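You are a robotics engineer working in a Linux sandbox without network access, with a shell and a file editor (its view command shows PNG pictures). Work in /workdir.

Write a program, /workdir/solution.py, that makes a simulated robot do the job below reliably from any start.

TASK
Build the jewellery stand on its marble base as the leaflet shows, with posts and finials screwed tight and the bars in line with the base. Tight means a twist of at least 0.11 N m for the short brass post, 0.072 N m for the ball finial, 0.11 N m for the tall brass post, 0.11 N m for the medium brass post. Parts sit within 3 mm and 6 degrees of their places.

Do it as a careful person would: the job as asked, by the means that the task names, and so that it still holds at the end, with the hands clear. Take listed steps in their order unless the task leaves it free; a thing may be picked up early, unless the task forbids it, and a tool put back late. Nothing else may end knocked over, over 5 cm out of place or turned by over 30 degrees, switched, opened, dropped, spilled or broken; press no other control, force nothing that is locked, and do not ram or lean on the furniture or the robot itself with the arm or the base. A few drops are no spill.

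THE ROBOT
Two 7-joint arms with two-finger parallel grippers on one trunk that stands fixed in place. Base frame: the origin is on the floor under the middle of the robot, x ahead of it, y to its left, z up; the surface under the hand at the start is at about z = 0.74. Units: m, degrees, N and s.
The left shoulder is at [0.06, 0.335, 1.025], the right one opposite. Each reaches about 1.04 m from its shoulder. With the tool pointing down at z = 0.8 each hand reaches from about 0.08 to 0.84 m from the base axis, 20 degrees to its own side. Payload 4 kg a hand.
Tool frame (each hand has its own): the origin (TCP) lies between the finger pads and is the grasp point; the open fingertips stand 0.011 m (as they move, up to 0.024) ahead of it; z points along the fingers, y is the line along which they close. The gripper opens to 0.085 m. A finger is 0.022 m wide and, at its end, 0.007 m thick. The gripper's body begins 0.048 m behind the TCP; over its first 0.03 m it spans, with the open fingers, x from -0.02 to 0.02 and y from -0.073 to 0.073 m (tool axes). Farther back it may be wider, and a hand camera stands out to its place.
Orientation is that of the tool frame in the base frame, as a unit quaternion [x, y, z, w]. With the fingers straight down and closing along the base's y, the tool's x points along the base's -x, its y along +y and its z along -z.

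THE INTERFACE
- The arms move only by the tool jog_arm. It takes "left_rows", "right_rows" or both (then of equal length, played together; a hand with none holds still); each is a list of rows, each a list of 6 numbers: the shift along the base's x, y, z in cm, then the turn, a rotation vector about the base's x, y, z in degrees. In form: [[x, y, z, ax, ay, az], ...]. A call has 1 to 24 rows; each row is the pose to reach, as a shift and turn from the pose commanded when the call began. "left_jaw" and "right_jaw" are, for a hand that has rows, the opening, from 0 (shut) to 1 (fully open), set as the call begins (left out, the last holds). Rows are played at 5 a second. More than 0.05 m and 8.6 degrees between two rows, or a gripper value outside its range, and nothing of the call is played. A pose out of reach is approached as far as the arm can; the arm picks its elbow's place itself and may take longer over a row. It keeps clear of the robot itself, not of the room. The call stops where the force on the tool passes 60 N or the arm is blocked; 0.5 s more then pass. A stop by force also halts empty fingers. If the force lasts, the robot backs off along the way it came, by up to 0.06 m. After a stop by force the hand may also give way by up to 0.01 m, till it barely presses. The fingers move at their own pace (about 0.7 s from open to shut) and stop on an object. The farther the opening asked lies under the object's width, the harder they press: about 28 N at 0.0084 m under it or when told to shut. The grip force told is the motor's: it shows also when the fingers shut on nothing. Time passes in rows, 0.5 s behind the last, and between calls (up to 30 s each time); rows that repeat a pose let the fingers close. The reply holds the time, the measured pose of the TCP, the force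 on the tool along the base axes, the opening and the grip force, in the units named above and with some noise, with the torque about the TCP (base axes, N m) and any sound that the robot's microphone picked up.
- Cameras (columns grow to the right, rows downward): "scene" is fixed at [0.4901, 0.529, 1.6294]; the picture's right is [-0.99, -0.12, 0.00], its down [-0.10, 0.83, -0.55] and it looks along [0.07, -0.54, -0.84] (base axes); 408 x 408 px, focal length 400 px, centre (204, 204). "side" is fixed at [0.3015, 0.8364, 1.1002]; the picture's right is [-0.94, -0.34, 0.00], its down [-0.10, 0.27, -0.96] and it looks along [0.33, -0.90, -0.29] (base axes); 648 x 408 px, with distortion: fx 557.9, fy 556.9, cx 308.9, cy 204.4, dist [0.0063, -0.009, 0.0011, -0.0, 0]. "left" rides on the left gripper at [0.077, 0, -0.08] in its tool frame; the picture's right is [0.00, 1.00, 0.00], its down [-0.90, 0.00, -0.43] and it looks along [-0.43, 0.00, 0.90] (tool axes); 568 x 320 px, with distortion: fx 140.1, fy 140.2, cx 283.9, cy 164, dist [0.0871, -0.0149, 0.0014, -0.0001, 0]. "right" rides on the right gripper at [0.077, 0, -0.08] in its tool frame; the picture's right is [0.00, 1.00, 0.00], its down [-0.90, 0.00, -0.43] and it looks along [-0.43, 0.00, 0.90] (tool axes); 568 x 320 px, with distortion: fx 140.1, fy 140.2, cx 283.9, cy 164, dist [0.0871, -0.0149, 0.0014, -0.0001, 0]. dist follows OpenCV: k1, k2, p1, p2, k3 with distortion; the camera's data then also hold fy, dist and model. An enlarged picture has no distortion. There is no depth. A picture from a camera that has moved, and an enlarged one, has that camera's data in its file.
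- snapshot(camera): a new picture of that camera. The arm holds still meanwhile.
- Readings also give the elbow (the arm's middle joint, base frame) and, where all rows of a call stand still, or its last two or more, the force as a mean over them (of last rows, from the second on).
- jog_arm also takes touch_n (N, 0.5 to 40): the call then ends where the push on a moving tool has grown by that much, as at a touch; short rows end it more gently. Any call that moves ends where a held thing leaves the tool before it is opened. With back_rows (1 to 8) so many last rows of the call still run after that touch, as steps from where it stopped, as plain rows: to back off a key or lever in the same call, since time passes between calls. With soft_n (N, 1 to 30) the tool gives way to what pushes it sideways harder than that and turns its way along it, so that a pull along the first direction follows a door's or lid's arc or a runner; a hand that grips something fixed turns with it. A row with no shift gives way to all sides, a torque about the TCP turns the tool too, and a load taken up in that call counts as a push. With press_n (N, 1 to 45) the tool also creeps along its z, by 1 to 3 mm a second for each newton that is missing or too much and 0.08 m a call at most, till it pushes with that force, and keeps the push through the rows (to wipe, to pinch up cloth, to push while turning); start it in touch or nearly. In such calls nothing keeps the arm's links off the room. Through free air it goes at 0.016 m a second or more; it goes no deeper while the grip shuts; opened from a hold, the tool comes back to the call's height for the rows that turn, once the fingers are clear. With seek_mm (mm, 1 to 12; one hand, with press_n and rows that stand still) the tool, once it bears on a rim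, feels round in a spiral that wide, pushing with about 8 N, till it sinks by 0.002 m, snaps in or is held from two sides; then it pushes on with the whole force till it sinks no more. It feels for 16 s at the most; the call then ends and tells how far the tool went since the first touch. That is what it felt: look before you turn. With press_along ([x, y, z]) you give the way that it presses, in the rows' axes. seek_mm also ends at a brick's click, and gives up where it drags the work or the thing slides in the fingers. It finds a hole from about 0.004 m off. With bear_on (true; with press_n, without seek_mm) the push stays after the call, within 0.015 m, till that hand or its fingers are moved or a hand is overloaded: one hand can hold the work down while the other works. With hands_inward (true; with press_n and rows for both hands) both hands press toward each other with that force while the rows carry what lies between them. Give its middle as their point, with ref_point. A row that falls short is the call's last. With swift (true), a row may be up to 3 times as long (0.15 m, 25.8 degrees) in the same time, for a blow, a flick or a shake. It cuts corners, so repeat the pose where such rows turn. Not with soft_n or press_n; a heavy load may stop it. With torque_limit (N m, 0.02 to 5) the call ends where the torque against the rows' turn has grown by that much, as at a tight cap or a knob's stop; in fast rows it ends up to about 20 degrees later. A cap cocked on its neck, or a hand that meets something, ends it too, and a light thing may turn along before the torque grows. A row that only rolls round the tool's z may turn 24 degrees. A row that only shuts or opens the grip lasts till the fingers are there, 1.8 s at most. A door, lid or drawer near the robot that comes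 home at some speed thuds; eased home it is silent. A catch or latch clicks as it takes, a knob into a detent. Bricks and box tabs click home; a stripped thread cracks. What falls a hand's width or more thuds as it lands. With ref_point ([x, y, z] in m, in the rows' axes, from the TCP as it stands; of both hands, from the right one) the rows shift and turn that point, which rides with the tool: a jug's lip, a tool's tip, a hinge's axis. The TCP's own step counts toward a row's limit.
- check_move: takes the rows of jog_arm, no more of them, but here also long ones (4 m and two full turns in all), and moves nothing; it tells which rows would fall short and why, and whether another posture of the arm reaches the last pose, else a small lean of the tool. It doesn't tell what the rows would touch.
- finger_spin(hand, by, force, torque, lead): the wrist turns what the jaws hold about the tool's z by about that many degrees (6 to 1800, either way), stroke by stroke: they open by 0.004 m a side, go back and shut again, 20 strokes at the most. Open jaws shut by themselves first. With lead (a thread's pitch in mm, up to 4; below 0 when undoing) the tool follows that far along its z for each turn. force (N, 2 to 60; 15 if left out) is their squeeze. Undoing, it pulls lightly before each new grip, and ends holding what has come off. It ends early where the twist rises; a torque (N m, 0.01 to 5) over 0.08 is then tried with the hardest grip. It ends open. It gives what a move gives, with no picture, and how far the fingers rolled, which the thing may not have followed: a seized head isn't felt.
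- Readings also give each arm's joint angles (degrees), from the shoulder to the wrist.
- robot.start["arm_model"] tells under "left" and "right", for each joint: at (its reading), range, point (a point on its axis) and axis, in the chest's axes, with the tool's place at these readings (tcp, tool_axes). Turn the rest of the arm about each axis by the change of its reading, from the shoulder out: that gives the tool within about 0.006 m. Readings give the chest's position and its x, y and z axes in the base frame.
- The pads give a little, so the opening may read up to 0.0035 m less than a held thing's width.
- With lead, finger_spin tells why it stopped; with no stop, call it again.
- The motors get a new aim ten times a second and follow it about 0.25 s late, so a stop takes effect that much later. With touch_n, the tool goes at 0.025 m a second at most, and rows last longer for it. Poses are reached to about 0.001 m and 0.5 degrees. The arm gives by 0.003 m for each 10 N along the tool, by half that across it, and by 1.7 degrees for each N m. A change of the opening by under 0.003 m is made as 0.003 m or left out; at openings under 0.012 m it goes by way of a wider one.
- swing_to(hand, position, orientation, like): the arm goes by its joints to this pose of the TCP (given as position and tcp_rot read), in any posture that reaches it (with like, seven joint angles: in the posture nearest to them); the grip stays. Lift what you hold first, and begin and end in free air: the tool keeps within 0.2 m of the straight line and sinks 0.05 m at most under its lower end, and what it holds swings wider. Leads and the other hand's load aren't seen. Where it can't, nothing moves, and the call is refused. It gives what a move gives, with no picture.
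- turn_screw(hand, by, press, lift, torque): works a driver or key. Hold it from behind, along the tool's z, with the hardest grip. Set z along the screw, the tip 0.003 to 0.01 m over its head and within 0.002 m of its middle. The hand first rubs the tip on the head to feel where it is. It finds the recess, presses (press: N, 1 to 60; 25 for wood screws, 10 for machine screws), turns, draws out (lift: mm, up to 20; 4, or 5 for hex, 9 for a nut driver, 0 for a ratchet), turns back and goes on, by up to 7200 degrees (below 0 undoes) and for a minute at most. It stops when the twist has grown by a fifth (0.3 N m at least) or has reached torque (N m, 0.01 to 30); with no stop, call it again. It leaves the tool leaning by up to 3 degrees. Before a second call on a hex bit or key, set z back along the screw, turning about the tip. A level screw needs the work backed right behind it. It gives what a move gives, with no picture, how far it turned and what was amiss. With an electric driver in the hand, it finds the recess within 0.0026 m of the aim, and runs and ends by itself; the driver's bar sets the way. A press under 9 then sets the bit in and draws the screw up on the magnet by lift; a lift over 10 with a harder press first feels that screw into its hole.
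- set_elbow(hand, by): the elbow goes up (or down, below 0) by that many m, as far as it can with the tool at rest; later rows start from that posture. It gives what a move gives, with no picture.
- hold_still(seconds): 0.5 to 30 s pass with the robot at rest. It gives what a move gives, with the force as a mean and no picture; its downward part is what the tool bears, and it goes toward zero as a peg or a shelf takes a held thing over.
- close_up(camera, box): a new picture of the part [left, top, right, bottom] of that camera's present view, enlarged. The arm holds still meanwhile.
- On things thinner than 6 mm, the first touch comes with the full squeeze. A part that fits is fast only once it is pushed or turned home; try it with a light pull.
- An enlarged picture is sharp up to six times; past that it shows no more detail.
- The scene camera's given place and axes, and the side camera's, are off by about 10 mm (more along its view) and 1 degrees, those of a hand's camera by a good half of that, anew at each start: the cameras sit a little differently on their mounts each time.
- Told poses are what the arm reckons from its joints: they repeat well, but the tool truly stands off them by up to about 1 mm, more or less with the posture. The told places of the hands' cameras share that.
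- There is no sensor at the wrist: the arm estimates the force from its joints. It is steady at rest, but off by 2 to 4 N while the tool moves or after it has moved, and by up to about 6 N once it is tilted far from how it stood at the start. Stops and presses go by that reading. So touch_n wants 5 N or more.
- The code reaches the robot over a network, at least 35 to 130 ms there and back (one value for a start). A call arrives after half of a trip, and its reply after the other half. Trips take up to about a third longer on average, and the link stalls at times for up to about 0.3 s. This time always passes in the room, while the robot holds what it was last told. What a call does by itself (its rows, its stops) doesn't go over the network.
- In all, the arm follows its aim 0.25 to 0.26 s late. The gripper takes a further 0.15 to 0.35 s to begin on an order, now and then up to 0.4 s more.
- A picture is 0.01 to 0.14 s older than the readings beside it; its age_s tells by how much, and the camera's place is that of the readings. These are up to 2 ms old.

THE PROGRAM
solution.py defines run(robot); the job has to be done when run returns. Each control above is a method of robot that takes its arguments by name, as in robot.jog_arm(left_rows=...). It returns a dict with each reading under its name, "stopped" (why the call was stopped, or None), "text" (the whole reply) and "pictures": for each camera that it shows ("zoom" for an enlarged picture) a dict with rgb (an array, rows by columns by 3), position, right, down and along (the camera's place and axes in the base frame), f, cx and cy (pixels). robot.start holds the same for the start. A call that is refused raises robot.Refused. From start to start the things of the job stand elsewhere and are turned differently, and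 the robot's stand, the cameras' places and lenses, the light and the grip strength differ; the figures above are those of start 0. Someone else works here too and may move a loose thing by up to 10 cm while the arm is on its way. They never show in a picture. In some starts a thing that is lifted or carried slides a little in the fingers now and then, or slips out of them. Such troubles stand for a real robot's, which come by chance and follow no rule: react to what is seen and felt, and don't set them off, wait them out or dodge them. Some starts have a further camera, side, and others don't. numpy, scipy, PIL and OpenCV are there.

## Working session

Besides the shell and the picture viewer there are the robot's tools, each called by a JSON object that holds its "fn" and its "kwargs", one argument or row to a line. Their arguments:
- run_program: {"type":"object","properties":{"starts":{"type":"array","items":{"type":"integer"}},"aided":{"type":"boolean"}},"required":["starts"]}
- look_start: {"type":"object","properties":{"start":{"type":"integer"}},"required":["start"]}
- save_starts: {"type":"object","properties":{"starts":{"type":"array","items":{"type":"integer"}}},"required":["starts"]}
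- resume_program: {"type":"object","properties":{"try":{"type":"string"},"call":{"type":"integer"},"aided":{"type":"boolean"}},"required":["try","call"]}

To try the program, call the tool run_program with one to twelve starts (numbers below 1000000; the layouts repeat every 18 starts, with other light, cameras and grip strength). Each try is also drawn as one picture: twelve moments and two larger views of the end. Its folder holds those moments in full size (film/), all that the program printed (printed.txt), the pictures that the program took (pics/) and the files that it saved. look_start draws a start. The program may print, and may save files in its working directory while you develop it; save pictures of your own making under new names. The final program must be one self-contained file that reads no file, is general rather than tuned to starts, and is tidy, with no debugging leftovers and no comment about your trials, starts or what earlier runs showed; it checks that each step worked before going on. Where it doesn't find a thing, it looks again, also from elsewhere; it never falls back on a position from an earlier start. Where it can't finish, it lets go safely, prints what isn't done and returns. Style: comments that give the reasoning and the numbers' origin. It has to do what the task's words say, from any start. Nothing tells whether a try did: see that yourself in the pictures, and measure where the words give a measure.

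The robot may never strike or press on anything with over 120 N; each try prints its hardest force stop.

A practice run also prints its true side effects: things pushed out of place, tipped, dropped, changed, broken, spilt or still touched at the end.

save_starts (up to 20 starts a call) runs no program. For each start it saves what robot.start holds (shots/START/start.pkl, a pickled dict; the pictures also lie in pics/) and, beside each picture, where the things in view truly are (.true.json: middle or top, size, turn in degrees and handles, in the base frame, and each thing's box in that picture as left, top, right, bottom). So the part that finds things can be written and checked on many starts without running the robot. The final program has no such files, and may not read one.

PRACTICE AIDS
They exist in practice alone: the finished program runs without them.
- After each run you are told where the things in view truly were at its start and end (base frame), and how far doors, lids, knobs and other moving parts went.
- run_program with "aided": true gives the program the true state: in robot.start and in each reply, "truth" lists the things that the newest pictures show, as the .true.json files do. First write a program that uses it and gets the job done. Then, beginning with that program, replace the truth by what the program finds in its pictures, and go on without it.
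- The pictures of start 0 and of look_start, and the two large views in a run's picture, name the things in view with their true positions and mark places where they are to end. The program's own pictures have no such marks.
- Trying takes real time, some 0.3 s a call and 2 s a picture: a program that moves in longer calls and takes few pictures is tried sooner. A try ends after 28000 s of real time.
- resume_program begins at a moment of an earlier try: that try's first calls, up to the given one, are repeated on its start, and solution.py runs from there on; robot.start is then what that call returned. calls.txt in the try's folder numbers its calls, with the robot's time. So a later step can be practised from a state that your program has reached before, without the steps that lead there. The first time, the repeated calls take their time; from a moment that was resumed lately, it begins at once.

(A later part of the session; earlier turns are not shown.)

{"fn": "run_program", "kwargs": {
  "starts": [1,3,6,12,15,16,17,2,9,10,11,4],
  "aided": true
}}

```text
start 1: the program ran to its end; ended at 1311 s after 889 calls; force stops 0; side effects: none; picture: runs/025_start1/film.png
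truly, at the start (base frame, m): brass collar middle [0.524, 0.343, 0.75], turned -94.0 degrees; walnut bar middle [0.508, -0.27, 0.761], turned -90.0 degrees; brass collar middle [0.521, 0.283, 0.75], turned -94.0 degrees; walnut bar middle [0.552, -0.323, 0.761], turned 81.0 degrees; brass collar middle [0.517, 0.223, 0.75], turned -94.0 degrees; walnut bar middle [0.602, -0.27, 0.761], turned -90.0 degrees; ring cone middle [0.657, -0.32, 0.773], turned 135.0 degrees; ring cone middle [0.654, -0.21, 0.773], turned -90.0 degrees; ring cone middle [0.654, -0.27, 0.773], turned -90.0 degrees; trinket pot middle [0.725, -0.315, 0.758], turned -90.0 degrees; trinket pot lid middle [0.739, -0.206, 0.758], turned -100.0 degrees; short brass post middle [0.685, 0.273, 0.785], turned -94.0 degrees; ball finial middle [0.604, 0.338, 0.757], turned -94.0 degrees; tall brass post middle [0.681, 0.213, 0.82], turned -94.0 degrees; ball finial middle [0.6, 0.278, 0.757], turned -94.0 degrees; medium brass post middle [0.689, 0.332, 0.803], turned -94.0 degrees
truly, at the end (base frame, m): brass collar middle [0.612, 0.116, 0.765], turned -93.0 degrees; walnut bar middle [0.508, -0.27, 0.761], turned -90.0 degrees; brass collar middle [0.613, 0.011, 0.765], turned -123.0 degrees; walnut bar middle [0.612, 0.01, 0.913], turned 90.0 degrees; brass collar middle [0.613, -0.097, 0.765], turned -99.0 degrees; walnut bar middle [0.613, -0.096, 0.878], turned -90.0 degrees; ring cone middle [0.534, 0.115, 0.788], turned 105.0 degrees; ring cone middle [0.534, 0.069, 0.788], turned 91.0 degrees; ring cone middle [0.534, 0.021, 0.788], turned -72.0 degrees; trinket pot middle [0.534, -0.07, 0.773], turned -44.0 degrees; trinket pot lid middle [0.535, -0.071, 0.793], turned -100.0 degrees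; short brass post middle [0.748, 0.258, 0.752], turned 87.0 degrees; ball finial middle [0.604, 0.338, 0.757], turned -94.0 degrees; tall brass post middle [0.612, 0.01, 0.848], turned -135.0 degrees; ball finial middle [0.612, 0.01, 0.935], turned -138.0 degrees; medium brass post middle [0.612, -0.097, 0.831], turned -110.0 degrees
[183] Trouble: the collar is not where it was expected.
[286] Trouble: the short post slipped out of the fingers.
[316] Trouble: no hand can take the short post from where it is.
[377] Trouble: no hand can take the short post from where it is.
[437] Trouble: no hand can take the short post from where it is.
[437] FAILED 5
[524] Trouble: the tall post slipped out of the fingers.
[632] Trouble: the bar slipped out of the fingers.
[842] Trouble: the pink cone slipped out of the fingers.
[1020] Trouble: the cream cone slipped out of the fingers.
[1177] Trouble: the pot slipped out of the fingers.
[1311] The stand is built.

start 3: the program ran to its end; ended at 1339 s after 919 calls; force stops 0; side effects: none; picture: runs/025_start3/film.png
truly, at the start (base frame, m): brass collar middle [0.577, 0.39, 0.75], turned -91.0 degrees; walnut bar middle [0.558, -0.22, 0.761], turned -90.0 degrees; brass collar middle [0.576, 0.33, 0.75], turned -91.0 degrees; walnut bar middle [0.605, -0.22, 0.761], turned -90.0 degrees; brass collar middle [0.574, 0.27, 0.75], turned -91.0 degrees; walnut bar middle [0.652, -0.22, 0.761], turned -90.0 degrees; ring cone middle [0.704, -0.28, 0.773], turned -90.0 degrees; ring cone middle [0.704, -0.16, 0.773], turned -90.0 degrees; ring cone middle [0.704, -0.22, 0.773], turned -90.0 degrees; trinket pot middle [0.775, -0.265, 0.758], turned -90.0 degrees; trinket pot lid middle [0.775,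 -0.175, 0.758], turned -90.0 degrees; short brass post middle [0.741, 0.327, 0.785], turned -91.0 degrees; ball finial middle [0.657, 0.389, 0.757], turned -91.0 degrees; tall brass post middle [0.739, 0.267, 0.82], turned -91.0 degrees; ball finial middle [0.656, 0.329, 0.757], turned -91.0 degrees; medium brass post middle [0.742, 0.387, 0.803], turned -91.0 degrees
truly, at the end (base frame, m): brass collar middle [0.675, 0.157, 0.773], turned -82.0 degrees; walnut bar middle [0.558, -0.22, 0.761], turned -90.0 degrees; brass collar middle [0.663, 0.06, 0.765], turned -91.0 degrees; walnut bar middle [0.662, 0.06, 0.913], turned -89.0 degrees; brass collar middle [0.663, -0.047, 0.765], turned -91.0 degrees; walnut bar middle [0.663, -0.047, 0.872], turned -90.0 degrees; ring cone middle [0.584, 0.166, 0.788], turned -105.0 degrees; ring cone middle [0.585, 0.118, 0.788], turned 85.0 degrees; ring cone middle [0.584, 0.071, 0.788], turned -87.0 degrees; trinket pot middle [0.584, -0.019, 0.773], turned -90.0 degrees; trinket pot lid middle [0.584, -0.018, 0.793], turned -90.0 degrees; short brass post middle [0.74, 0.327, 0.785], turned -91.0 degrees; ball finial middle [0.657, 0.389, 0.757], turned -91.0 degrees; tall brass post middle [0.662, 0.06, 0.848], turned -125.0 degrees; ball finial middle [0.662, 0.06, 0.935], turned -137.0 degrees; medium brass post middle [0.662, -0.047, 0.831], turned -122.0 degrees
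[130] Trouble: the collar slipped out of the fingers.
[188] Trouble: the collar is not where it was expected.
[244] Trouble: the collar is not where it was expected.
[300] Trouble: the collar is not where it was expected.
[300] FAILED 2
[381] Trouble: the medium post slipped out of the fingers.
[478] Trouble: the tall post slipped out of the fingers.
[620] Trouble: the bar slipped out of the fingers.
[731] Trouble: the finial slipped out of the fingers.
[795] Trouble: there is no clear way for the right hand.
[864] Trouble: the finial is not where it was expected.
[1052] Trouble: the teal cone slipped out of the fingers.
[1179] Trouble: the cream cone slipped out of the fingers.
[1339] The stand is built.

start 6: the program ran to its end; ended at 1363 s after 925 calls; force stops 0; side effects: none; picture: runs/025_start6/film.png
truly, at the start (base frame, m): brass collar middle [0.521, 0.237, 0.75], turned -89.0 degrees; walnut bar middle [0.508, -0.37, 0.761], turned -90.0 degrees; brass collar middle [0.522, 0.177, 0.75], turned -89.0 degrees; walnut bar middle [0.555, -0.37, 0.761], turned -90.0 degrees; brass collar middle [0.524, 0.117, 0.75], turned -89.0 degrees; walnut bar middle [0.602, -0.37, 0.761], turned -90.0 degrees; ring cone middle [0.654, -0.43, 0.773], turned -90.0 degrees; ring cone middle [0.654, -0.31, 0.773], turned -90.0 degrees; ring cone middle [0.654, -0.37, 0.773], turned -90.0 degrees; trinket pot middle [0.725, -0.415, 0.758], turned -90.0 degrees; trinket pot lid middle [0.725, -0.325, 0.758], turned -90.0 degrees; short brass post middle [0.687, 0.18, 0.785], turned -89.0 degrees; ball finial middle [0.601, 0.238, 0.757], turned -89.0 degrees; tall brass post middle [0.689, 0.12, 0.82], turned -89.0 degrees; ball finial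 middle [0.602, 0.179, 0.757], turned -89.0 degrees; medium brass post middle [0.686, 0.24, 0.803], turned -89.0 degrees
truly, at the end (base frame, m): brass collar middle [0.613, 0.017, 0.765], turned -89.0 degrees; walnut bar middle [0.613, 0.017, 0.843], turned -91.0 degrees; brass collar middle [0.612, -0.091, 0.765], turned -89.0 degrees; walnut bar middle [0.639, -0.092, 0.77], turned -89.0 degrees; brass collar middle [0.613, -0.197, 0.765], turned -90.0 degrees; walnut bar middle [0.612, -0.197, 0.878], turned -90.0 degrees; ring cone middle [0.535, 0.016, 0.788], turned 150.0 degrees; ring cone middle [0.535, -0.032, 0.788], turned 171.0 degrees; ring cone middle [0.535, -0.078, 0.788], turned -136.0 degrees; trinket pot middle [0.534, -0.17, 0.773], turned -95.0 degrees; trinket pot lid middle [0.535, -0.171, 0.793], turned 23.0 degrees; short brass post middle [0.613, 0.017, 0.813], turned -158.0 degrees; ball finial middle [0.613, 0.017, 0.865], turned -134.0 degrees; tall brass post middle [0.612, -0.09, 0.848], turned -137.0 degrees; ball finial middle [0.602, 0.179, 0.757], turned -89.0 degrees; medium brass post middle [0.612, -0.197, 0.831], turned -145.0 degrees
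[238] Trouble: the short post slipped out of the fingers.
[348] Trouble: the medium post slipped out of the fingers.
[460] Trouble: the tall post slipped out of the fingers.
[609] Trouble: the bar slipped out of the fingers.
[641] Trouble: no hand can take the bar from where it is.
[695] Trouble: no hand can take the bar from where it is.
[746] Trouble: no hand can take the bar from where it is.
[746] FAILED 9
[942] Trouble: the teal cone slipped out of the fingers.
[1056] Trouble: the cream cone slipped out of the fingers.
[1202] Trouble: the lid slipped out of the fingers.
[1363] The stand is built.

start 12: the program ran to its end; ended at 1418 s after 987 calls; force stops 0; side effects: none; picture: runs/025_start12/film.png
truly, at the start (base frame, m): brass collar middle [0.577, 0.393, 0.75], turned -88.0 degrees; walnut bar middle [0.558, -0.22, 0.761], turned -90.0 degrees; brass collar middle [0.579, 0.333, 0.75], turned -88.0 degrees; walnut bar middle [0.605, -0.22, 0.761], turned -90.0 degrees; brass collar middle [0.582, 0.273, 0.75], turned -88.0 degrees; walnut bar middle [0.652, -0.22, 0.761], turned -90.0 degrees; ring cone middle [0.715, -0.27, 0.773], turned 8.0 degrees; ring cone middle [0.704, -0.16, 0.773], turned -90.0 degrees; ring cone middle [0.704, -0.22, 0.773], turned -90.0 degrees; trinket pot middle [0.784, -0.266, 0.758], turned -36.0 degrees; trinket pot lid middle [0.775, -0.175, 0.758], turned -90.0 degrees; short brass post middle [0.744, 0.34, 0.785], turned -88.0 degrees; ball finial middle [0.656, 0.397, 0.757], turned -88.0 degrees; tall brass post middle [0.747, 0.28, 0.82], turned -88.0 degrees; ball finial middle [0.659, 0.337, 0.757], turned -88.0 degrees; medium brass post middle [0.741, 0.4, 0.803], turned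 -88.0 degrees
truly, at the end (base frame, m): brass collar middle [0.662, 0.167, 0.765], turned -88.0 degrees; walnut bar middle [0.558, -0.22, 0.761], turned -90.0 degrees; brass collar middle [0.662, 0.059, 0.765], turned -88.0 degrees; walnut bar middle [0.662, 0.06, 0.913], turned -89.0 degrees; brass collar middle [0.663, -0.046, 0.765], turned -88.0 degrees; walnut bar middle [0.662, -0.046, 0.878], turned -89.0 degrees; ring cone middle [0.584, 0.164, 0.788], turned 15.0 degrees; ring cone middle [0.585, 0.118, 0.788], turned -63.0 degrees; ring cone middle [0.584, 0.071, 0.788], turned -90.0 degrees; trinket pot middle [0.584, -0.02, 0.773], turned -4.0 degrees; trinket pot lid middle [0.585, -0.019, 0.793], turned -90.0 degrees; short brass post middle [0.794, 0.321, 0.756], turned -130.0 degrees; ball finial middle [0.656, 0.397, 0.757], turned -88.0 degrees; tall brass post middle [0.662, 0.06, 0.848], turned -131.0 degrees; ball finial middle [0.662, 0.06, 0.935], turned 173.0 degrees; medium brass post middle [0.662, -0.047, 0.831], turned -126.0 degrees
[227] Trouble: the short post slipped out of the fingers.
[254] Trouble: no hand can take the short post from where it is.
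[314] Trouble: no hand can take the short post from where it is.
[374] Trouble: no hand can take the short post from where it is.
[374] FAILED 5
[423] Trouble: the medium post slipped out of the fingers.
[524] Trouble: the tall post slipped out of the fingers.
[696] Trouble: the finial slipped out of the fingers.
[801] Trouble: the finial slipped out of the fingers.
[949] Trouble: the pink cone slipped out of the fingers.
[981] Trouble: no hand can take the pink cone from where it is.
[1148] Trouble: the teal cone slipped out of the fingers.
[1295] Trouble: the pot slipped out of the fingers.
[1418] The stand is built.

start 15: the program ran to its end; ended at 2233 s after 1523 calls; force stops 0; side effects: none; picture: runs/025_start15/film.png
truly, at the start (base frame, m): brass collar middle [0.587, 0.244, 0.75], turned -89.0 degrees; walnut bar middle [0.558, -0.37, 0.761], turned -90.0 degrees; brass collar middle [0.588, 0.184, 0.75], turned -89.0 degrees; walnut bar middle [0.605, -0.37, 0.761], turned -90.0 degrees; brass collar middle [0.59, 0.124, 0.75], turned -89.0 degrees; walnut bar middle [0.648, -0.427, 0.761], turned -82.0 degrees; ring cone middle [0.704, -0.43, 0.773], turned -90.0 degrees; ring cone middle [0.704, -0.31, 0.773], turned -90.0 degrees; ring cone middle [0.704, -0.37, 0.773], turned -90.0 degrees; trinket pot middle [0.775, -0.415, 0.758], turned -90.0 degrees; trinket pot lid middle [0.768, -0.353, 0.758], turned 177.0 degrees; short brass post middle [0.753, 0.188, 0.785], turned -89.0 degrees; ball finial middle [0.667, 0.246, 0.757], turned -89.0 degrees; tall brass post middle [0.755, 0.129, 0.82], turned -89.0 degrees; ball finial middle [0.668, 0.186, 0.757], turned -89.0 degrees; medium brass post middle [0.752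, 0.248, 0.803], turned -89.0 degrees
truly, at the end (base frame, m): brass collar middle [0.662, 0.017, 0.765], turned -89.0 degrees; walnut bar middle [0.662, 0.018, 0.843], turned -90.0 degrees; brass collar middle [0.662, -0.091, 0.765], turned -86.0 degrees; walnut bar middle [0.611, -0.11, 0.769], turned -78.0 degrees; brass collar middle [0.662, -0.197, 0.765], turned -95.0 degrees; walnut bar middle [0.662, -0.198, 0.878], turned -91.0 degrees; ring cone middle [0.585, 0.016, 0.788], turned -108.0 degrees; ring cone middle [0.584, -0.031, 0.788], turned -105.0 degrees; ring cone middle [0.463, -0.19, 0.768], turned 164.0 degrees; trinket pot middle [0.583, -0.17, 0.773], turned -72.0 degrees; trinket pot lid middle [0.584, -0.17, 0.793], turned 176.0 degrees; short brass post middle [0.662, 0.017, 0.813], turned -142.0 degrees; ball finial middle [0.662, 0.017, 0.865], turned -134.0 degrees; tall brass post middle [0.662, -0.09, 0.848], turned 3.0 degrees; ball finial middle [0.668, 0.186, 0.757], turned -89.0 degrees; medium brass post middle [0.662, -0.197, 0.831], turned -150.0 degrees
[179] Trouble: the collar is not where it was expected.
[287] Trouble: the short post slipped out of the fingers.
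[404] Trouble: the medium post slipped out of the fingers.
[505] Trouble: the tall post slipped out of the fingers.
[697] Trouble: the bar slipped out of the fingers.
[766] Trouble: the fingers did not meet the bar.
[838] Trouble: the fingers did not meet the bar.
[902] Trouble: the fingers did not meet the bar.
[902] FAILED 9
[987] Trouble: the finial slipped out of the fingers.
[1045] Trouble: the fingers did not meet the finial.
[1191] Trouble: the pink cone slipped out of the fingers.
[1348] Trouble: the cream cone slipped out of the fingers.
[1576] Trouble: the cream cone does not come to stand.
[1832] Trouble: the cream cone does not come to stand.
[2088] Trouble: the cream cone does not come to stand.
[2088] FAILED 16
[2109] Trouble: the pot slipped out of the fingers.
[2233] The stand is built.

start 16: the program ran to its end; ended at 1236 s after 855 calls; force stops 0; side effects: js finial2 is still touched; picture: runs/025_start16/film.png
truly, at the start (base frame, m): brass collar middle [0.57, 0.4, 0.75], turned -90.0 degrees; walnut bar middle [0.558, -0.22, 0.761], turned -90.0 degrees; brass collar middle [0.57, 0.34, 0.75], turned -90.0 degrees; walnut bar middle [0.605, -0.22, 0.761], turned -90.0 degrees; brass collar middle [0.57, 0.28, 0.75], turned -90.0 degrees; walnut bar middle [0.652, -0.22, 0.761], turned -90.0 degrees; ring cone middle [0.704, -0.28, 0.773], turned -90.0 degrees; ring cone middle [0.704, -0.16, 0.773], turned -90.0 degrees; ring cone middle [0.703, -0.237, 0.773], turned -115.0 degrees; trinket pot middle [0.775, -0.265, 0.758], turned -90.0 degrees; trinket pot lid middle [0.775, -0.175, 0.758], turned -90.0 degrees; short brass post middle [0.735, 0.34, 0.785], turned -90.0 degrees; ball finial middle [0.65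, 0.4, 0.757], turned -90.0 degrees; tall brass post middle [0.735, 0.28, 0.82], turned -90.0 degrees; ball finial middle [0.65, 0.34, 0.757], turned -90.0 degrees; medium brass post middle [0.735, 0.4, 0.803], turned -90.0 degrees
truly, at the end (base frame, m): brass collar middle [0.662, 0.167, 0.765], turned -90.0 degrees; walnut bar middle [0.558, -0.22, 0.761], turned -90.0 degrees; brass collar middle [0.463, 0.16, 0.745], turned -95.0 degrees; walnut bar middle [0.603, -0.22, 0.761], turned -90.0 degrees; brass collar middle [0.662, -0.047, 0.765], turned -91.0 degrees; walnut bar middle [0.662, -0.047, 0.878], turned -90.0 degrees; ring cone middle [0.704, -0.281, 0.773], turned -92.0 degrees; ring cone middle [0.584, 0.119, 0.788], turned -90.0 degrees; ring cone middle [0.599, -0.251, 0.774], turned -67.0 degrees; trinket pot middle [0.584, -0.019, 0.773], turned -90.0 degrees; trinket pot lid middle [0.584, -0.018, 0.793], turned -90.0 degrees; short brass post middle [0.463, 0.001, 0.78], turned -176.0 degrees; ball finial middle [0.65, 0.4, 0.757], turned -90.0 degrees; tall brass post middle [0.735, 0.28, 0.82], turned -90.0 degrees; ball finial middle [0.65, 0.34, 0.757], turned -90.0 degrees; medium brass post middle [0.662, -0.047, 0.831], turned -141.0 degrees
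[148] Trouble: the collar slipped out of the fingers.
[215] Trouble: the left hand fell short: out of reach.
[287] Trouble: the left hand fell short: out of reach.
[362] Trouble: the left hand fell short: out of reach.
[362] FAILED 3
[386] Trouble: the left hand fell short: out of reach.
[498] Trouble: the short post slipped out of the fingers.
[575] Trouble: the left hand fell short: out of reach.
[670] Trouble: the left hand fell short: out of reach.
[730] Trouble: the left hand fell short: out of reach.
[730] FAILED 5
[748] Trouble: the medium post slipped out of the fingers.
[819] Trouble: the left hand fell short: out of reach.
[890] Trouble: the left hand fell short: out of reach.
[1026] Trouble: the left hand fell short: out of reach.
[1030] Trouble: the left hand fell short: out of reach.
[1034] Trouble: the left hand fell short: out of reach.
[1038] Trouble: the left hand fell short: out of reach.
[1038] FAILED 12
[1063] Trouble: the pink cone slipped out of the fingers.
[1073] Trouble: the left hand fell short: out of reach.
[1077] Trouble: the left hand fell short: out of reach.
[1080] Trouble: the left hand fell short: out of reach.
[1080] FAILED 14
[1139] Trouble: the cream cone slipped out of the fingers.
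[1150] Trouble: the left hand fell short: out of reach.
[1153] Trouble: the left hand fell short: out of reach.
[1156] Trouble: the left hand fell short: out of reach.
[1156] FAILED 16
[1236] The stand is built.

start 17: the program ran to its end; ended at 1281 s after 915 calls; force stops 0; side effects: none; picture: runs/025_start17/film.png
truly, at the start (base frame, m): brass collar middle [0.526, 0.396, 0.75], turned -87.0 degrees; walnut bar middle [0.508, -0.22, 0.761], turned -90.0 degrees; brass collar middle [0.529, 0.336, 0.75], turned -87.0 degrees; walnut bar middle [0.555, -0.22, 0.761], turned -90.0 degrees; brass collar middle [0.532, 0.276, 0.75], turned -87.0 degrees; walnut bar middle [0.602, -0.22, 0.761], turned -90.0 degrees; ring cone middle [0.669, -0.281, 0.773], turned -128.0 degrees; ring cone middle [0.654, -0.16, 0.773], turned -90.0 degrees; ring cone middle [0.654, -0.22, 0.773], turned -90.0 degrees; trinket pot middle [0.725, -0.265, 0.758], turned -90.0 degrees; trinket pot lid middle [0.716, -0.195, 0.758], turned -173.0 degrees; short brass post middle [0.694, 0.343, 0.785], turned -87.0 degrees; ball finial middle [0.606, 0.399, 0.757], turned -87.0 degrees; tall brass post middle [0.696, 0.283, 0.82], turned -87.0 degrees; ball finial middle [0.609, 0.339, 0.757], turned -87.0 degrees; medium brass post middle [0.691, 0.403, 0.803], turned -87.0 degrees
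truly, at the end (base frame, m): brass collar middle [0.612, 0.167, 0.765], turned -98.0 degrees; walnut bar middle [0.552, -0.112, 0.75], turned 178.0 degrees; brass collar middle [0.611, 0.059, 0.765], turned -89.0 degrees; walnut bar middle [0.611, 0.058, 0.913], turned -88.0 degrees; brass collar middle [0.61, -0.049, 0.765], turned -89.0 degrees; walnut bar middle [0.609, -0.049, 0.878], turned -90.0 degrees; ring cone middle [0.533, 0.165, 0.788], turned -128.0 degrees; ring cone middle [0.533, 0.119, 0.788], turned -53.0 degrees; ring cone middle [0.532, 0.071, 0.788], turned -12.0 degrees; trinket pot middle [0.532, -0.02, 0.773], turned -75.0 degrees; trinket pot lid middle [0.532, -0.02, 0.793], turned -173.0 degrees; short brass post middle [0.612, 0.166, 0.813], turned -131.0 degrees; ball finial middle [0.606, 0.399, 0.757], turned -87.0 degrees; tall brass post middle [0.61, 0.059, 0.848], turned -126.0 degrees; ball finial middle [0.61, 0.059, 0.935], turned -134.0 degrees; medium brass post middle [0.609, -0.048, 0.831], turned -126.0 degrees
[125] Trouble: the collar slipped out of the fingers.
[296] Trouble: the short post slipped out of the fingers.
[394] Trouble: the medium post slipped out of the fingers.
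[525] Trouble: the tall post slipped out of the fingers.
[628] Trouble: the bar slipped out of the fingers.
[655] Trouble: no hand can take the bar from where it is.
[704] Trouble: no hand can take the bar from where it is.
[754] Trouble: no hand can take the bar from where it is.
[754] FAILED 8
[890] Trouble: the finial slipped out of the fingers.
[1039] Trouble: the teal cone slipped out of the fingers.
[1120] Trouble: the cream cone slipped out of the fingers.
[1281] The stand is built.

start 2: the program ran to its end; ended at 1452 s after 969 calls; force stops 0; side effects: js pot is still touched; picture: runs/025_start2/film.png
truly, at the start (base frame, m): brass collar middle [0.538, 0.347, 0.75], turned -91.0 degrees; walnut bar middle [0.508, -0.27, 0.761], turned -90.0 degrees; brass collar middle [0.537, 0.287, 0.75], turned -91.0 degrees; walnut bar middle [0.555, -0.27, 0.761], turned -90.0 degrees; brass collar middle [0.536, 0.227, 0.75], turned -91.0 degrees; walnut bar middle [0.602, -0.27, 0.761], turned -90.0 degrees; ring cone middle [0.654, -0.33, 0.773], turned -90.0 degrees; ring cone middle [0.654, -0.21, 0.773], turned -90.0 degrees; ring cone middle [0.749, -0.095, 0.749], turned -34.0 degrees; trinket pot middle [0.725, -0.315, 0.758], turned -90.0 degrees; trinket pot lid middle [0.725, -0.225, 0.758], turned -90.0 degrees; short brass post middle [0.702, 0.284, 0.785], turned -91.0 degrees; ball finial middle [0.618, 0.345, 0.757], turned -91.0 degrees; tall brass post middle [0.701, 0.224, 0.82], turned -91.0 degrees; ball finial middle [0.617, 0.285, 0.757], turned -91.0 degrees; medium brass post middle [0.703, 0.344, 0.803], turned -91.0 degrees
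truly, at the end (base frame, m): brass collar middle [0.612, 0.116, 0.765], turned -91.0 degrees; walnut bar middle [0.456, 0.023, 0.749], turned -94.0 degrees; brass collar middle [0.612, 0.01, 0.765], turned -118.0 degrees; walnut bar middle [0.5, -0.031, 0.77], turned -118.0 degrees; brass collar middle [0.613, -0.097, 0.765], turned -65.0 degrees; walnut bar middle [0.602, -0.27, 0.761], turned -90.0 degrees; ring cone middle [0.485, 0.042, 0.75], turned 157.0 degrees; ring cone middle [0.429, -0.142, 0.75], turned -174.0 degrees; ring cone middle [0.534, 0.021, 0.788], turned 3.0 degrees; trinket pot middle [0.38, -0.479, 1.002], turned -97.0 degrees; trinket pot lid middle [0.725, -0.225, 0.758], turned -90.0 degrees; short brass post middle [0.612, 0.117, 0.813], turned 68.0 degrees; ball finial middle [0.618, 0.345, 0.757], turned -91.0 degrees; tall brass post middle [0.612, 0.01, 0.848], turned -136.0 degrees; ball finial middle [0.618, 0.285, 0.757], turned -91.0 degrees; medium brass post middle [0.569, -0.051, 0.768], turned -158.0 degrees
[232] Trouble: the collar slipped out of the fingers.
[304] Trouble: the collar slipped out of the fingers.
[405] Trouble: the short post slipped out of the fingers.
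[518] Trouble: the right hand fell short: out of reach.
[666] Trouble: the medium post slipped out of the fingers.
[723] Trouble: the right hand fell short: out of reach.
[787] Trouble: the right hand fell short: out of reach.
[846] Trouble: the right hand fell short: out of reach.
[846] FAILED 6
[905] Trouble: the right hand fell short: out of reach.
[910] Trouble: the right hand fell short: out of reach.
[914] Trouble: the right hand fell short: out of reach.
[919] Trouble: the right hand fell short: out of reach.
[919] FAILED 8
[944] Trouble: the right hand fell short: out of reach.
[947] Trouble: the right hand fell short: out of reach.
[951] Trouble: the right hand fell short: out of reach.
[955] Trouble: the right hand fell short: out of reach.
[955] FAILED 9
[978] Trouble: the pink cone slipped out of the fingers.
[1052] Trouble: the right hand fell short: out of reach.
[1056] Trouble: the right hand fell short: out of reach.
[1060] Trouble: the right hand fell short: out of reach.
[1060] FAILED 14
[1086] Trouble: the right hand fell short: out of reach.
[1090] Trouble: the right hand fell short: out of reach.
[1094] Trouble: the right hand fell short: out of reach.
[1098] Trouble: the right hand fell short: out of reach.
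[1098] FAILED 15
[1126] Trouble: the cream cone slipped out of the fingers.
[1222] Trouble: the right hand fell short: out of reach.
[1427] Trouble: the right hand fell short: out of reach.
[1431] Trouble: the right hand fell short: out of reach.
[1435] Trouble: the right hand fell short: out of reach.
[1439] Trouble: the right hand fell short: out of reach.
[1439] FAILED 17
[1452] The stand is built.

start 9: the program ran to its end; ended at 1566 s after 1109 calls; force stops 0; side effects: none; picture: runs/025_start9/film.png
truly, at the start (base frame, m): brass collar middle [0.58, 0.4, 0.75], turned -96.0 degrees; walnut bar middle [0.558, -0.22, 0.761], turned -90.0 degrees; brass collar middle [0.573, 0.34, 0.75], turned -96.0 degrees; walnut bar middle [0.605, -0.22, 0.761], turned -90.0 degrees; brass collar middle [0.567, 0.281, 0.75], turned -96.0 degrees; walnut bar middle [0.652, -0.22, 0.761], turned -90.0 degrees; ring cone middle [0.705, -0.265, 0.773], turned -93.0 degrees; ring cone middle [0.704, -0.16, 0.773], turned -90.0 degrees; ring cone middle [0.704, -0.22, 0.773], turned -90.0 degrees; trinket pot middle [0.777, -0.253, 0.758], turned 138.0 degrees; trinket pot lid middle [0.775, -0.175, 0.758], turned -90.0 degrees; short brass post middle [0.737, 0.323, 0.785], turned -96.0 degrees; ball finial middle [0.659, 0.392, 0.757], turned -96.0 degrees; tall brass post middle [0.731, 0.263, 0.82], turned -96.0 degrees; ball finial middle [0.653, 0.332, 0.757], turned -96.0 degrees; medium brass post middle [0.744, 0.383, 0.803], turned -96.0 degrees
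truly, at the end (base frame, m): brass collar middle [0.663, 0.167, 0.765], turned -96.0 degrees; walnut bar middle [0.663, 0.166, 0.843], turned -91.0 degrees; brass collar middle [0.663, 0.059, 0.765], turned -111.0 degrees; walnut bar middle [0.662, 0.06, 0.913], turned -90.0 degrees; brass collar middle [0.662, -0.047, 0.765], turned -91.0 degrees; walnut bar middle [0.662, -0.047, 0.878], turned 90.0 degrees; ring cone middle [0.584, 0.165, 0.788], turned -124.0 degrees; ring cone middle [0.585, 0.118, 0.788], turned -120.0 degrees; ring cone middle [0.584, 0.071, 0.788], turned 136.0 degrees; trinket pot middle [0.584, -0.02, 0.773], turned 137.0 degrees; trinket pot lid middle [0.584, -0.021, 0.793], turned -76.0 degrees; short brass post middle [0.663, 0.167, 0.813], turned -117.0 degrees; ball finial middle [0.663, 0.167, 0.865], turned -107.0 degrees; tall brass post middle [0.662, 0.06, 0.848], turned 137.0 degrees; ball finial middle [0.662, 0.06, 0.935], turned -138.0 degrees; medium brass post middle [0.662, -0.047, 0.831], turned -139.0 degrees
[226] Trouble: the short post slipped out of the fingers.
[327] Trouble: the medium post slipped out of the fingers.
[431] Trouble: the tall post slipped out of the fingers.
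[500] Trouble: the tall post slipped out of the fingers.
[675] Trouble: the bar slipped out of the fingers.
[739] Trouble: the bar slipped out of the fingers.
[835] Trouble: the finial slipped out of the fingers.
[927] Trouble: the finial slipped out of the fingers.
[995] Trouble: the finial slipped out of the fingers.
[1156] Trouble: the pink cone slipped out of the fingers.
[1302] Trouble: the cream cone slipped out of the fingers.
[1478] Trouble: the lid slipped out of the fingers.
[1566] The stand is built.

start 10: the program ran to its end; ended at 1527 s after 1015 calls; force stops 0; side effects: js finial1 is still touched; picture: runs/025_start10/film.png
truly, at the start (base frame, m): brass collar middle [0.591, 0.254, 0.75], turned -99.0 degrees; walnut bar middle [0.558, -0.37, 0.761], turned -90.0 degrees; brass collar middle [0.581, 0.195, 0.75], turned -99.0 degrees; walnut bar middle [0.605, -0.37, 0.761], turned -90.0 degrees; brass collar middle [0.572, 0.136, 0.75], turned -99.0 degrees; walnut bar middle [0.652, -0.37, 0.761], turned -90.0 degrees; ring cone middle [0.704, -0.43, 0.773], turned -90.0 degrees; ring cone middle [0.704, -0.31, 0.773], turned -90.0 degrees; ring cone middle [0.704, -0.37, 0.773], turned -90.0 degrees; trinket pot middle [0.775, -0.391, 0.758], turned 176.0 degrees; trinket pot lid middle [0.766, -0.298, 0.758], turned 12.0 degrees; short brass post middle [0.744, 0.169, 0.785], turned -99.0 degrees; ball finial middle [0.67, 0.241, 0.757], turned -99.0 degrees; tall brass post middle [0.735, 0.109, 0.82], turned -99.0 degrees; ball finial middle [0.66, 0.182, 0.757], turned -99.0 degrees; medium brass post middle [0.754, 0.228, 0.803], turned -99.0 degrees
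truly, at the end (base frame, m): brass collar middle [0.663, 0.017, 0.765], turned -106.0 degrees; walnut bar middle [0.662, 0.018, 0.843], turned -90.0 degrees; brass collar middle [0.662, -0.091, 0.765], turned -99.0 degrees; walnut bar middle [0.662, -0.089, 0.913], turned -90.0 degrees; brass collar middle [0.662, -0.196, 0.765], turned -77.0 degrees; walnut bar middle [0.662, -0.198, 0.878], turned -90.0 degrees; ring cone middle [0.709, -0.433, 0.773], turned -86.0 degrees; ring cone middle [0.615, -0.048, 0.788], turned -151.0 degrees; ring cone middle [0.585, -0.079, 0.788], turned -106.0 degrees; trinket pot middle [0.584, -0.17, 0.773], turned 176.0 degrees; trinket pot lid middle [0.771, -0.335, 0.758], turned 101.0 degrees; short brass post middle [0.662, 0.017, 0.813], turned -97.0 degrees; ball finial middle [0.713, 0.091, 0.756], turned -153.0 degrees; tall brass post middle [0.662, -0.09, 0.848], turned -127.0 degrees; ball finial middle [0.38, 0.48, 1.001], turned -112.0 degrees; medium brass post middle [0.662, -0.197, 0.831], turned -166.0 degrees
[246] Trouble: the short post slipped out of the fingers.
[370] Trouble: the medium post slipped out of the fingers.
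[541] Trouble: the tall post slipped out of the fingers.
[619] Trouble: the left hand fell short: out of reach.
[860] Trouble: the finial slipped out of the fingers.
[920] Trouble: the left hand fell short: out of reach.
[979] Trouble: the left hand fell short: out of reach.
[1039] Trouble: the left hand fell short: out of reach.
[1039] FAILED 11
[1070] Trouble: the finial slipped out of the fingers.
[1131] Trouble: no hand can take the finial from where it is.
[1191] Trouble: no hand can take the finial from where it is.
[1252] Trouble: no hand can take the finial from where it is.
[1252] FAILED 12
[1280] Trouble: the left hand fell short: out of reach.
[1285] Trouble: the left hand fell short: out of reach.
[1289] Trouble: the left hand fell short: out of reach.
[1293] Trouble: the left hand fell short: out of reach.
[1293] FAILED 13
[1322] Trouble: the pink cone slipped out of the fingers.
[1334] Trouble: the left hand fell short: out of reach.
[1338] Trouble: the left hand fell short: out of reach.
[1342] Trouble: the left hand fell short: out of reach.
[1342] FAILED 14
[1373] Trouble: the teal cone slipped out of the fingers.
[1384] Trouble: the left hand fell short: out of reach.
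[1389] Trouble: the left hand fell short: out of reach.
[1393] Trouble: the left hand fell short: out of reach.
[1393] FAILED 15
[1496] Trouble: the lid slipped out of the fingers.
[1507] Trouble: the left hand fell short: out of reach.
[1511] Trouble: the left hand fell short: out of reach.
[1515] Trouble: the left hand fell short: out of reach.
[1515] FAILED 18
[1527] The stand is built.

start 11: the program ran to its end; ended at 1302 s after 946 calls; force stops 0; side effects: none; picture: runs/025_start11/film.png
truly, at the start (base frame, m): brass collar middle [0.544, 0.459, 0.75], turned -94.0 degrees; walnut bar middle [0.508, -0.17, 0.761], turned -90.0 degrees; brass collar middle [0.54, 0.399, 0.75], turned -94.0 degrees; walnut bar middle [0.555, -0.17, 0.761], turned -90.0 degrees; brass collar middle [0.536, 0.339, 0.75], turned -94.0 degrees; walnut bar middle [0.602, -0.17, 0.761], turned -90.0 degrees; ring cone middle [0.654, -0.23, 0.773], turned -90.0 degrees; ring cone middle [0.654, -0.11, 0.773], turned -90.0 degrees; ring cone middle [0.669, -0.18, 0.773], turned -146.0 degrees; trinket pot middle [0.733, -0.223, 0.758], turned -118.0 degrees; trinket pot lid middle [0.725, -0.125, 0.758], turned -90.0 degrees; short brass post middle [0.704, 0.388, 0.785], turned -94.0 degrees; ball finial middle [0.624, 0.453, 0.757], turned -94.0 degrees; tall brass post middle [0.7, 0.328, 0.82], turned -94.0 degrees; ball finial middle [0.619, 0.393, 0.757], turned -94.0 degrees; medium brass post middle [0.708, 0.448, 0.803], turned -94.0 degrees
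truly, at the end (base frame, m): brass collar middle [0.611, 0.218, 0.765], turned -90.0 degrees; walnut bar middle [0.612, 0.216, 0.843], turned -90.0 degrees; brass collar middle [0.61, 0.111, 0.765], turned -109.0 degrees; walnut bar middle [0.611, 0.111, 0.913], turned -90.0 degrees; brass collar middle [0.611, 0.003, 0.765], turned -90.0 degrees; walnut bar middle [0.611, 0.003, 0.878], turned -91.0 degrees; ring cone middle [0.533, 0.215, 0.788], turned 15.0 degrees; ring cone middle [0.533, 0.169, 0.788], turned -124.0 degrees; ring cone middle [0.533, 0.121, 0.788], turned -85.0 degrees; trinket pot middle [0.534, 0.031, 0.773], turned -118.0 degrees; trinket pot lid middle [0.534, 0.031, 0.793], turned -60.0 degrees; short brass post middle [0.611, 0.217, 0.813], turned -139.0 degrees; ball finial middle [0.611, 0.217, 0.865], turned -122.0 degrees; tall brass post middle [0.611, 0.11, 0.848], turned -110.0 degrees; ball finial middle [0.611, 0.11, 0.935], turned 99.0 degrees; medium brass post middle [0.611, 0.003, 0.831], turned -142.0 degrees
[130] Trouble: the collar slipped out of the fingers.
[297] Trouble: the short post slipped out of the fingers.
[408] Trouble: the medium post slipped out of the fingers.
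[686] Trouble: the finial slipped out of the fingers.
[786] Trouble: the finial slipped out of the fingers.
[952] Trouble: the pink cone slipped out of the fingers.
[1085] Trouble: the teal cone slipped out of the fingers.
[1301] The stand is built.

start 4: the program ran to its end; ended at 1866 s after 1220 calls; force stops 0; side effects: none; picture: runs/025_start4/film.png
truly, at the start (base frame, m): brass collar middle [0.57, 0.3, 0.75], turned -90.0 degrees; walnut bar middle [0.558, -0.32, 0.761], turned -90.0 degrees; brass collar middle [0.57, 0.24, 0.75], turned -90.0 degrees; walnut bar middle [0.605, -0.32, 0.761], turned -90.0 degrees; brass collar middle [0.57, 0.18, 0.75], turned -90.0 degrees; walnut bar middle [0.652, -0.32, 0.761], turned -90.0 degrees; ring cone middle [0.704, -0.38, 0.773], turned -90.0 degrees; ring cone middle [0.704, -0.26, 0.773], turned -90.0 degrees; ring cone middle [0.704, -0.32, 0.773], turned -90.0 degrees; trinket pot middle [0.775, -0.365, 0.758], turned -90.0 degrees; trinket pot lid middle [0.775, -0.275, 0.758], turned -90.0 degrees; short brass post middle [0.735, 0.24, 0.785], turned -90.0 degrees; ball finial middle [0.65, 0.3, 0.757], turned -90.0 degrees; tall brass post middle [0.735, 0.18, 0.82], turned -90.0 degrees; ball finial middle [0.65, 0.24, 0.757], turned -90.0 degrees; medium brass post middle [0.735, 0.3, 0.803], turned -90.0 degrees
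truly, at the end (base frame, m): brass collar middle [0.684, 0.056, 0.765], turned -54.0 degrees; walnut bar middle [0.558, -0.32, 0.761], turned -89.0 degrees; brass collar middle [0.662, -0.041, 0.765], turned -89.0 degrees; walnut bar middle [0.662, -0.039, 0.913], turned -90.0 degrees; brass collar middle [0.662, -0.148, 0.765], turned -45.0 degrees; walnut bar middle [0.662, -0.148, 0.872], turned 90.0 degrees; ring cone middle [0.584, 0.065, 0.788], turned 155.0 degrees; ring cone middle [0.462, -0.14, 0.768], turned -90.0 degrees; ring cone middle [0.559, -0.058, 0.788], turned -71.0 degrees; trinket pot middle [0.584, -0.119, 0.773], turned -86.0 degrees; trinket pot lid middle [0.584, -0.118, 0.793], turned -68.0 degrees; short brass post middle [0.735, 0.24, 0.785], turned -90.0 degrees; ball finial middle [0.65, 0.3, 0.757], turned -90.0 degrees; tall brass post middle [0.662, -0.04, 0.848], turned 169.0 degrees; ball finial middle [0.662, -0.04, 0.935], turned -76.0 degrees; medium brass post middle [0.662, -0.147, 0.831], turned 13.0 degrees
[131] Trouble: the collar slipped out of the fingers.
[192] Trouble: the collar is not where it was expected.
[250] Trouble: the collar is not where it was expected.
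[312] Trouble: the collar does not sit on the stud.
[312] FAILED 2
[399] Trouble: the medium post slipped out of the fingers.
[498] Trouble: the medium post is not where it was expected.
[644] Trouble: the tall post slipped out of the fingers.
[833] Trouble: the bar slipped out of the fingers.
[943] Trouble: the finial slipped out of the fingers.
[1039] Trouble: the finial slipped out of the fingers.
[1144] Trouble: the finial slipped out of the fingers.
[1251] Trouble: the pink cone slipped out of the fingers.
[1406] Trouble: the right hand fell short: out of reach.
[1484] Trouble: the right hand fell short: out of reach.
[1560] Trouble: the right hand fell short: out of reach.
[1634] Trouble: the right hand fell short: out of reach.
[1634] FAILED 15
[1662] Trouble: the cream cone slipped out of the fingers.
[1736] Trouble: the right hand fell short: out of reach.
[1740] Trouble: the right hand fell short: out of reach.
[1744] Trouble: the right hand fell short: out of reach.
[1744] FAILED 16
[1866] The stand is built.
```

```bash
cd /workdir && for s in 16 2 10 4; do echo "== $s"; grep -n -m2 -B4 "fell short" runs/025_start$s/log.txt | cut -c1-210; done; grep -h "cpu" runs/025*/log.txt
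```

```text
== 16
24-[ 141  208.6] FETCHED collar left tilt 0 > 0 shift 0 roll 0 bite 14.0 yaw 180 w 0.032
25-[ 144  213.1]     left hand out of reach, approached as far as the arm can: row 1 (row 1: joint 1 at its end (1 is at the shoulder); short by 0.027 m and 0.0 degrees) ([0.6409, 0.0864, 0.8178], [0.0, 1.4, -0
26-[ 145  213.8]     left hand out of reach, approached as far as the arm can: row 1 (row 1: joint 1 at its end (1 is at the shoulder); short by 0.032 m and 0.0 degrees) ([0.641, 0.0863, 0.818], [0.1, 1.5, -0.3
27-[ 146  214.6]     left hand out of reach, approached as far as the arm can: row 1 (row 1: joint 1 at its end (1 is at the shoulder); short by 0.032 m and 0.0 degrees) ([0.641, 0.0864, 0.8181], [0.1, 1.4, -0.
28:[ 146  214.6] PRINT Trouble: the left hand fell short: out of reach.
--
37-[ 187  283.4] FETCHED collar left tilt 0 > 0 shift 0 roll 0 bite 14.0 yaw 225 w 0.0312
38-[ 188  285.4]     left hand out of reach, approached as far as the arm can: row 5 (row 5: joint 1 at its end (1 is at the shoulder); short by 0.027 m and 3.0 degrees) ([0.5959, 0.0642, 0.8396], [0.1, 1.7, 0.
39-[ 189  286.2]     left hand out of reach, approached as far as the arm can: row 1 (row 1: joint 1 at its end (1 is at the shoulder); short by 0.034 m and 4.0 degrees) ([0.5979, 0.0645, 0.8406], [1.1, 0.5, 0.
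40-[ 190  286.9]     left hand out of reach, approached as far as the arm can: row 1 (row 1: joint 1 at its end (1 is at the shoulder); short by 0.033 m and 4.0 degrees) ([0.5989, 0.065, 0.8415], [0.5, 0.2, 0.1
41:[ 190  286.9] PRINT Trouble: the left hand fell short: out of reach.
== 2
73-[ 343  507.7] FETCHED short post right tilt -18 > 72 shift 9 roll 0 bite 5.0 yaw 269 w 0.016
74-[ 346  516.7]     right hand out of reach, approached as far as the arm can: row 7 (row 7: the arm would meet the robot's body; short by 0.001 m and 7.0 degrees) ([0.396, 0.1623, 0.8161], [-2.9, -0.6, 1.3])
75-[ 347  517.4]     right hand out of reach, approached as far as the arm can: row 1 (row 1: the arm would meet the robot's body; short by 0.001 m and 4.0 degrees) ([0.396, 0.1624, 0.8161], [-3.0, -0.6, 1.3])
76-[ 348  518.2]     right hand out of reach, approached as far as the arm can: row 1 (row 1: the arm would meet the robot's body; short by 0.001 m and 4.0 degrees) ([0.396, 0.1623, 0.816], [-2.9, -0.5, 1.3])
77:[ 348  518.2] PRINT Trouble: the right hand fell short: out of reach.
--
106-[ 470  692.4]    medium post LYING [ 0.565 -0.043  0.768] err [-3.3  7.9  0. ] tilt 90; finial [0.617 0.224 0.757] err [ -1.4 -60.6  -0. ]
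107-[ 472  721.7]     right hand out of reach, approached as far as the arm can: row 14 (row 14: joint 1 at its end (1 is at the shoulder); short by 0.02 m and 4.0 degrees) ([0.5673, -0.1373, 0.8585], [-1.4, 0.
108-[ 473  722.4]     right hand out of reach, approached as far as the arm can: row 1 (row 1: joint 1 at its end (1 is at the shoulder); short by 0.025 m and 5.0 degrees) ([0.5674, -0.1374, 0.8589], [-1.4, 0.1
109-[ 474  723.1]     right hand out of reach, approached as far as the arm can: row 1 (row 1: joint 1 at its end (1 is at the shoulder); short by 0.025 m and 5.0 degrees) ([0.5674, -0.1374, 0.8588], [-1.4, 0.1
110:[ 474  723.1] PRINT Trouble: the right hand fell short: out of reach.
== 10
94-[ 400  613.5]     left hand out of reach, approached as far as the arm can: row 1 (row 1: joint 1 at its end (1 is at the shoulder); short by 0.005 m and 0.0 degrees) ([0.7332, 0.1098, 0.9154], [0.8, 1.5, -2
95-[ 403  617.4]     left hand out of reach, approached as far as the arm can: row 3 (row 3: joint 1 at its end (1 is at the shoulder); short by 0.022 m and 3.0 degrees) ([0.5999, 0.0254, 0.9206], [0.5, -1.0, -
96-[ 404  618.2]     left hand out of reach, approached as far as the arm can: row 1 (row 1: joint 1 at its end (1 is at the shoulder); short by 0.039 m and 5.0 degrees) ([0.6006, 0.0247, 0.9197], [-0.3, 1.1, -
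97-[ 405  619.2]     left hand out of reach, approached as far as the arm can: row 1 (row 1: joint 1 at its end (1 is at the shoulder); short by 0.039 m and 5.0 degrees) ([0.6019, 0.0248, 0.9208], [0.8, 0.6, -2
98:[ 405  619.2] PRINT Trouble: the left hand fell short: out of reach.
--
157-[ 616  893.4]    finial [0.711 0.092 0.757] err [-2.3  1.1  1. ] tilt 89; finial [0.65  0.122 0.757] err [-10.1 -59.5  -0. ]
158-[ 620  918.6]     left hand out of reach, approached as far as the arm can: row 13 (row 13: joint 1 at its end (1 is at the shoulder); short by 0.006 m and 0.0 degrees) ([0.6863, 0.0889, 1.0399], [1.8, -1.7
159-[ 621  919.4]     left hand out of reach, approached as far as the arm can: row 1 (row 1: joint 1 at its end (1 is at the shoulder); short by 0.022 m and 2.0 degrees) ([0.6868, 0.0885, 1.0395], [1.3, -1.3, 
160-[ 622  920.2]     left hand out of reach, approached as far as the arm can: row 1 (row 1: joint 1 at its end (1 is at the shoulder); short by 0.021 m and 2.0 degrees) ([0.6879, 0.0884, 1.0395], [0.7, -0.1, 
161:[ 622  920.2] PRINT Trouble: the left hand fell short: out of reach.
== 4
215-[ 921 1403.7]     right hand out of reach, approached as far as the arm can: row 21 (row 21: joint 1 at its end (1 is at the shoulder); short by 0.005 m and 3.0 degrees) ([0.5196, -0.0743, 0.837], [-1.1, 2.
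216-[ 922 1404.5]     right hand out of reach, approached as far as the arm can: row 1 (row 1: joint 1 at its end (1 is at the shoulder); short by 0.007 m and 5.0 degrees) ([0.5205, -0.073, 0.8372], [-1.0, 1.5,
217-[ 923 1405.3]     right hand out of reach, approached as far as the arm can: row 1 (row 1: joint 1 at its end (1 is at the shoulder); short by 0.008 m and 6.0 degrees) ([0.5217, -0.0729, 0.8372], [-0.3, 1.7
218-[ 924 1406.1]     right hand out of reach, approached as far as the arm can: row 1 (row 1: joint 1 at its end (1 is at the shoulder); short by 0.009 m and 7.0 degrees) ([0.5216, -0.0728, 0.837], [-0.6, 1.9,
219:[ 924 1406.1] PRINT Trouble: the right hand fell short: out of reach.
--
227-[ 965 1480.4] FETCHED teal cone right tilt -6 > -6 shift 0 roll 0 bite 14.0 yaw 285 w 0.0258
228-[ 966 1481.9]     right hand out of reach, approached as far as the arm can: row 3 (row 3: joint 1 at its end (1 is at the shoulder); short by 0.007 m and 1.0 degrees) ([0.5169, -0.064, 0.808], [-1.9, 1.3, 
229-[ 967 1482.7]     right hand out of reach, approached as far as the arm can: row 1 (row 1: joint 1 at its end (1 is at the shoulder); short by 0.035 m and 6.0 degrees) ([0.5181, -0.0651, 0.8093], [-0.3, -0.
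230-[ 968 1483.5]     right hand out of reach, approached as far as the arm can: row 1 (row 1: joint 1 at its end (1 is at the shoulder); short by 0.035 m and 6.0 degrees) ([0.52, -0.0647, 0.809], [-1.9, 1.1, -
231:[ 968 1483.5] PRINT Trouble: the right hand fell short: out of reach.
[ 889 1310.8] cpu 307 rss 298
[1015 1526.9] cpu 278 rss 312
[ 946 1301.4] cpu 210 rss 305
[ 987 1417.6] cpu 325 rss 308
[1523 2233.0] cpu 428 rss 373
[ 855 1235.9] cpu 285 rss 300
[ 915 1281.2] cpu 273 rss 303
[ 969 1451.6] cpu 297 rss 313
[ 919 1339.1] cpu 301 rss 304
[1220 1866.0] cpu 396 rss 339
[ 925 1362.8] cpu 281 rss 455
[1109 1565.5] cpu 290 rss 325
```

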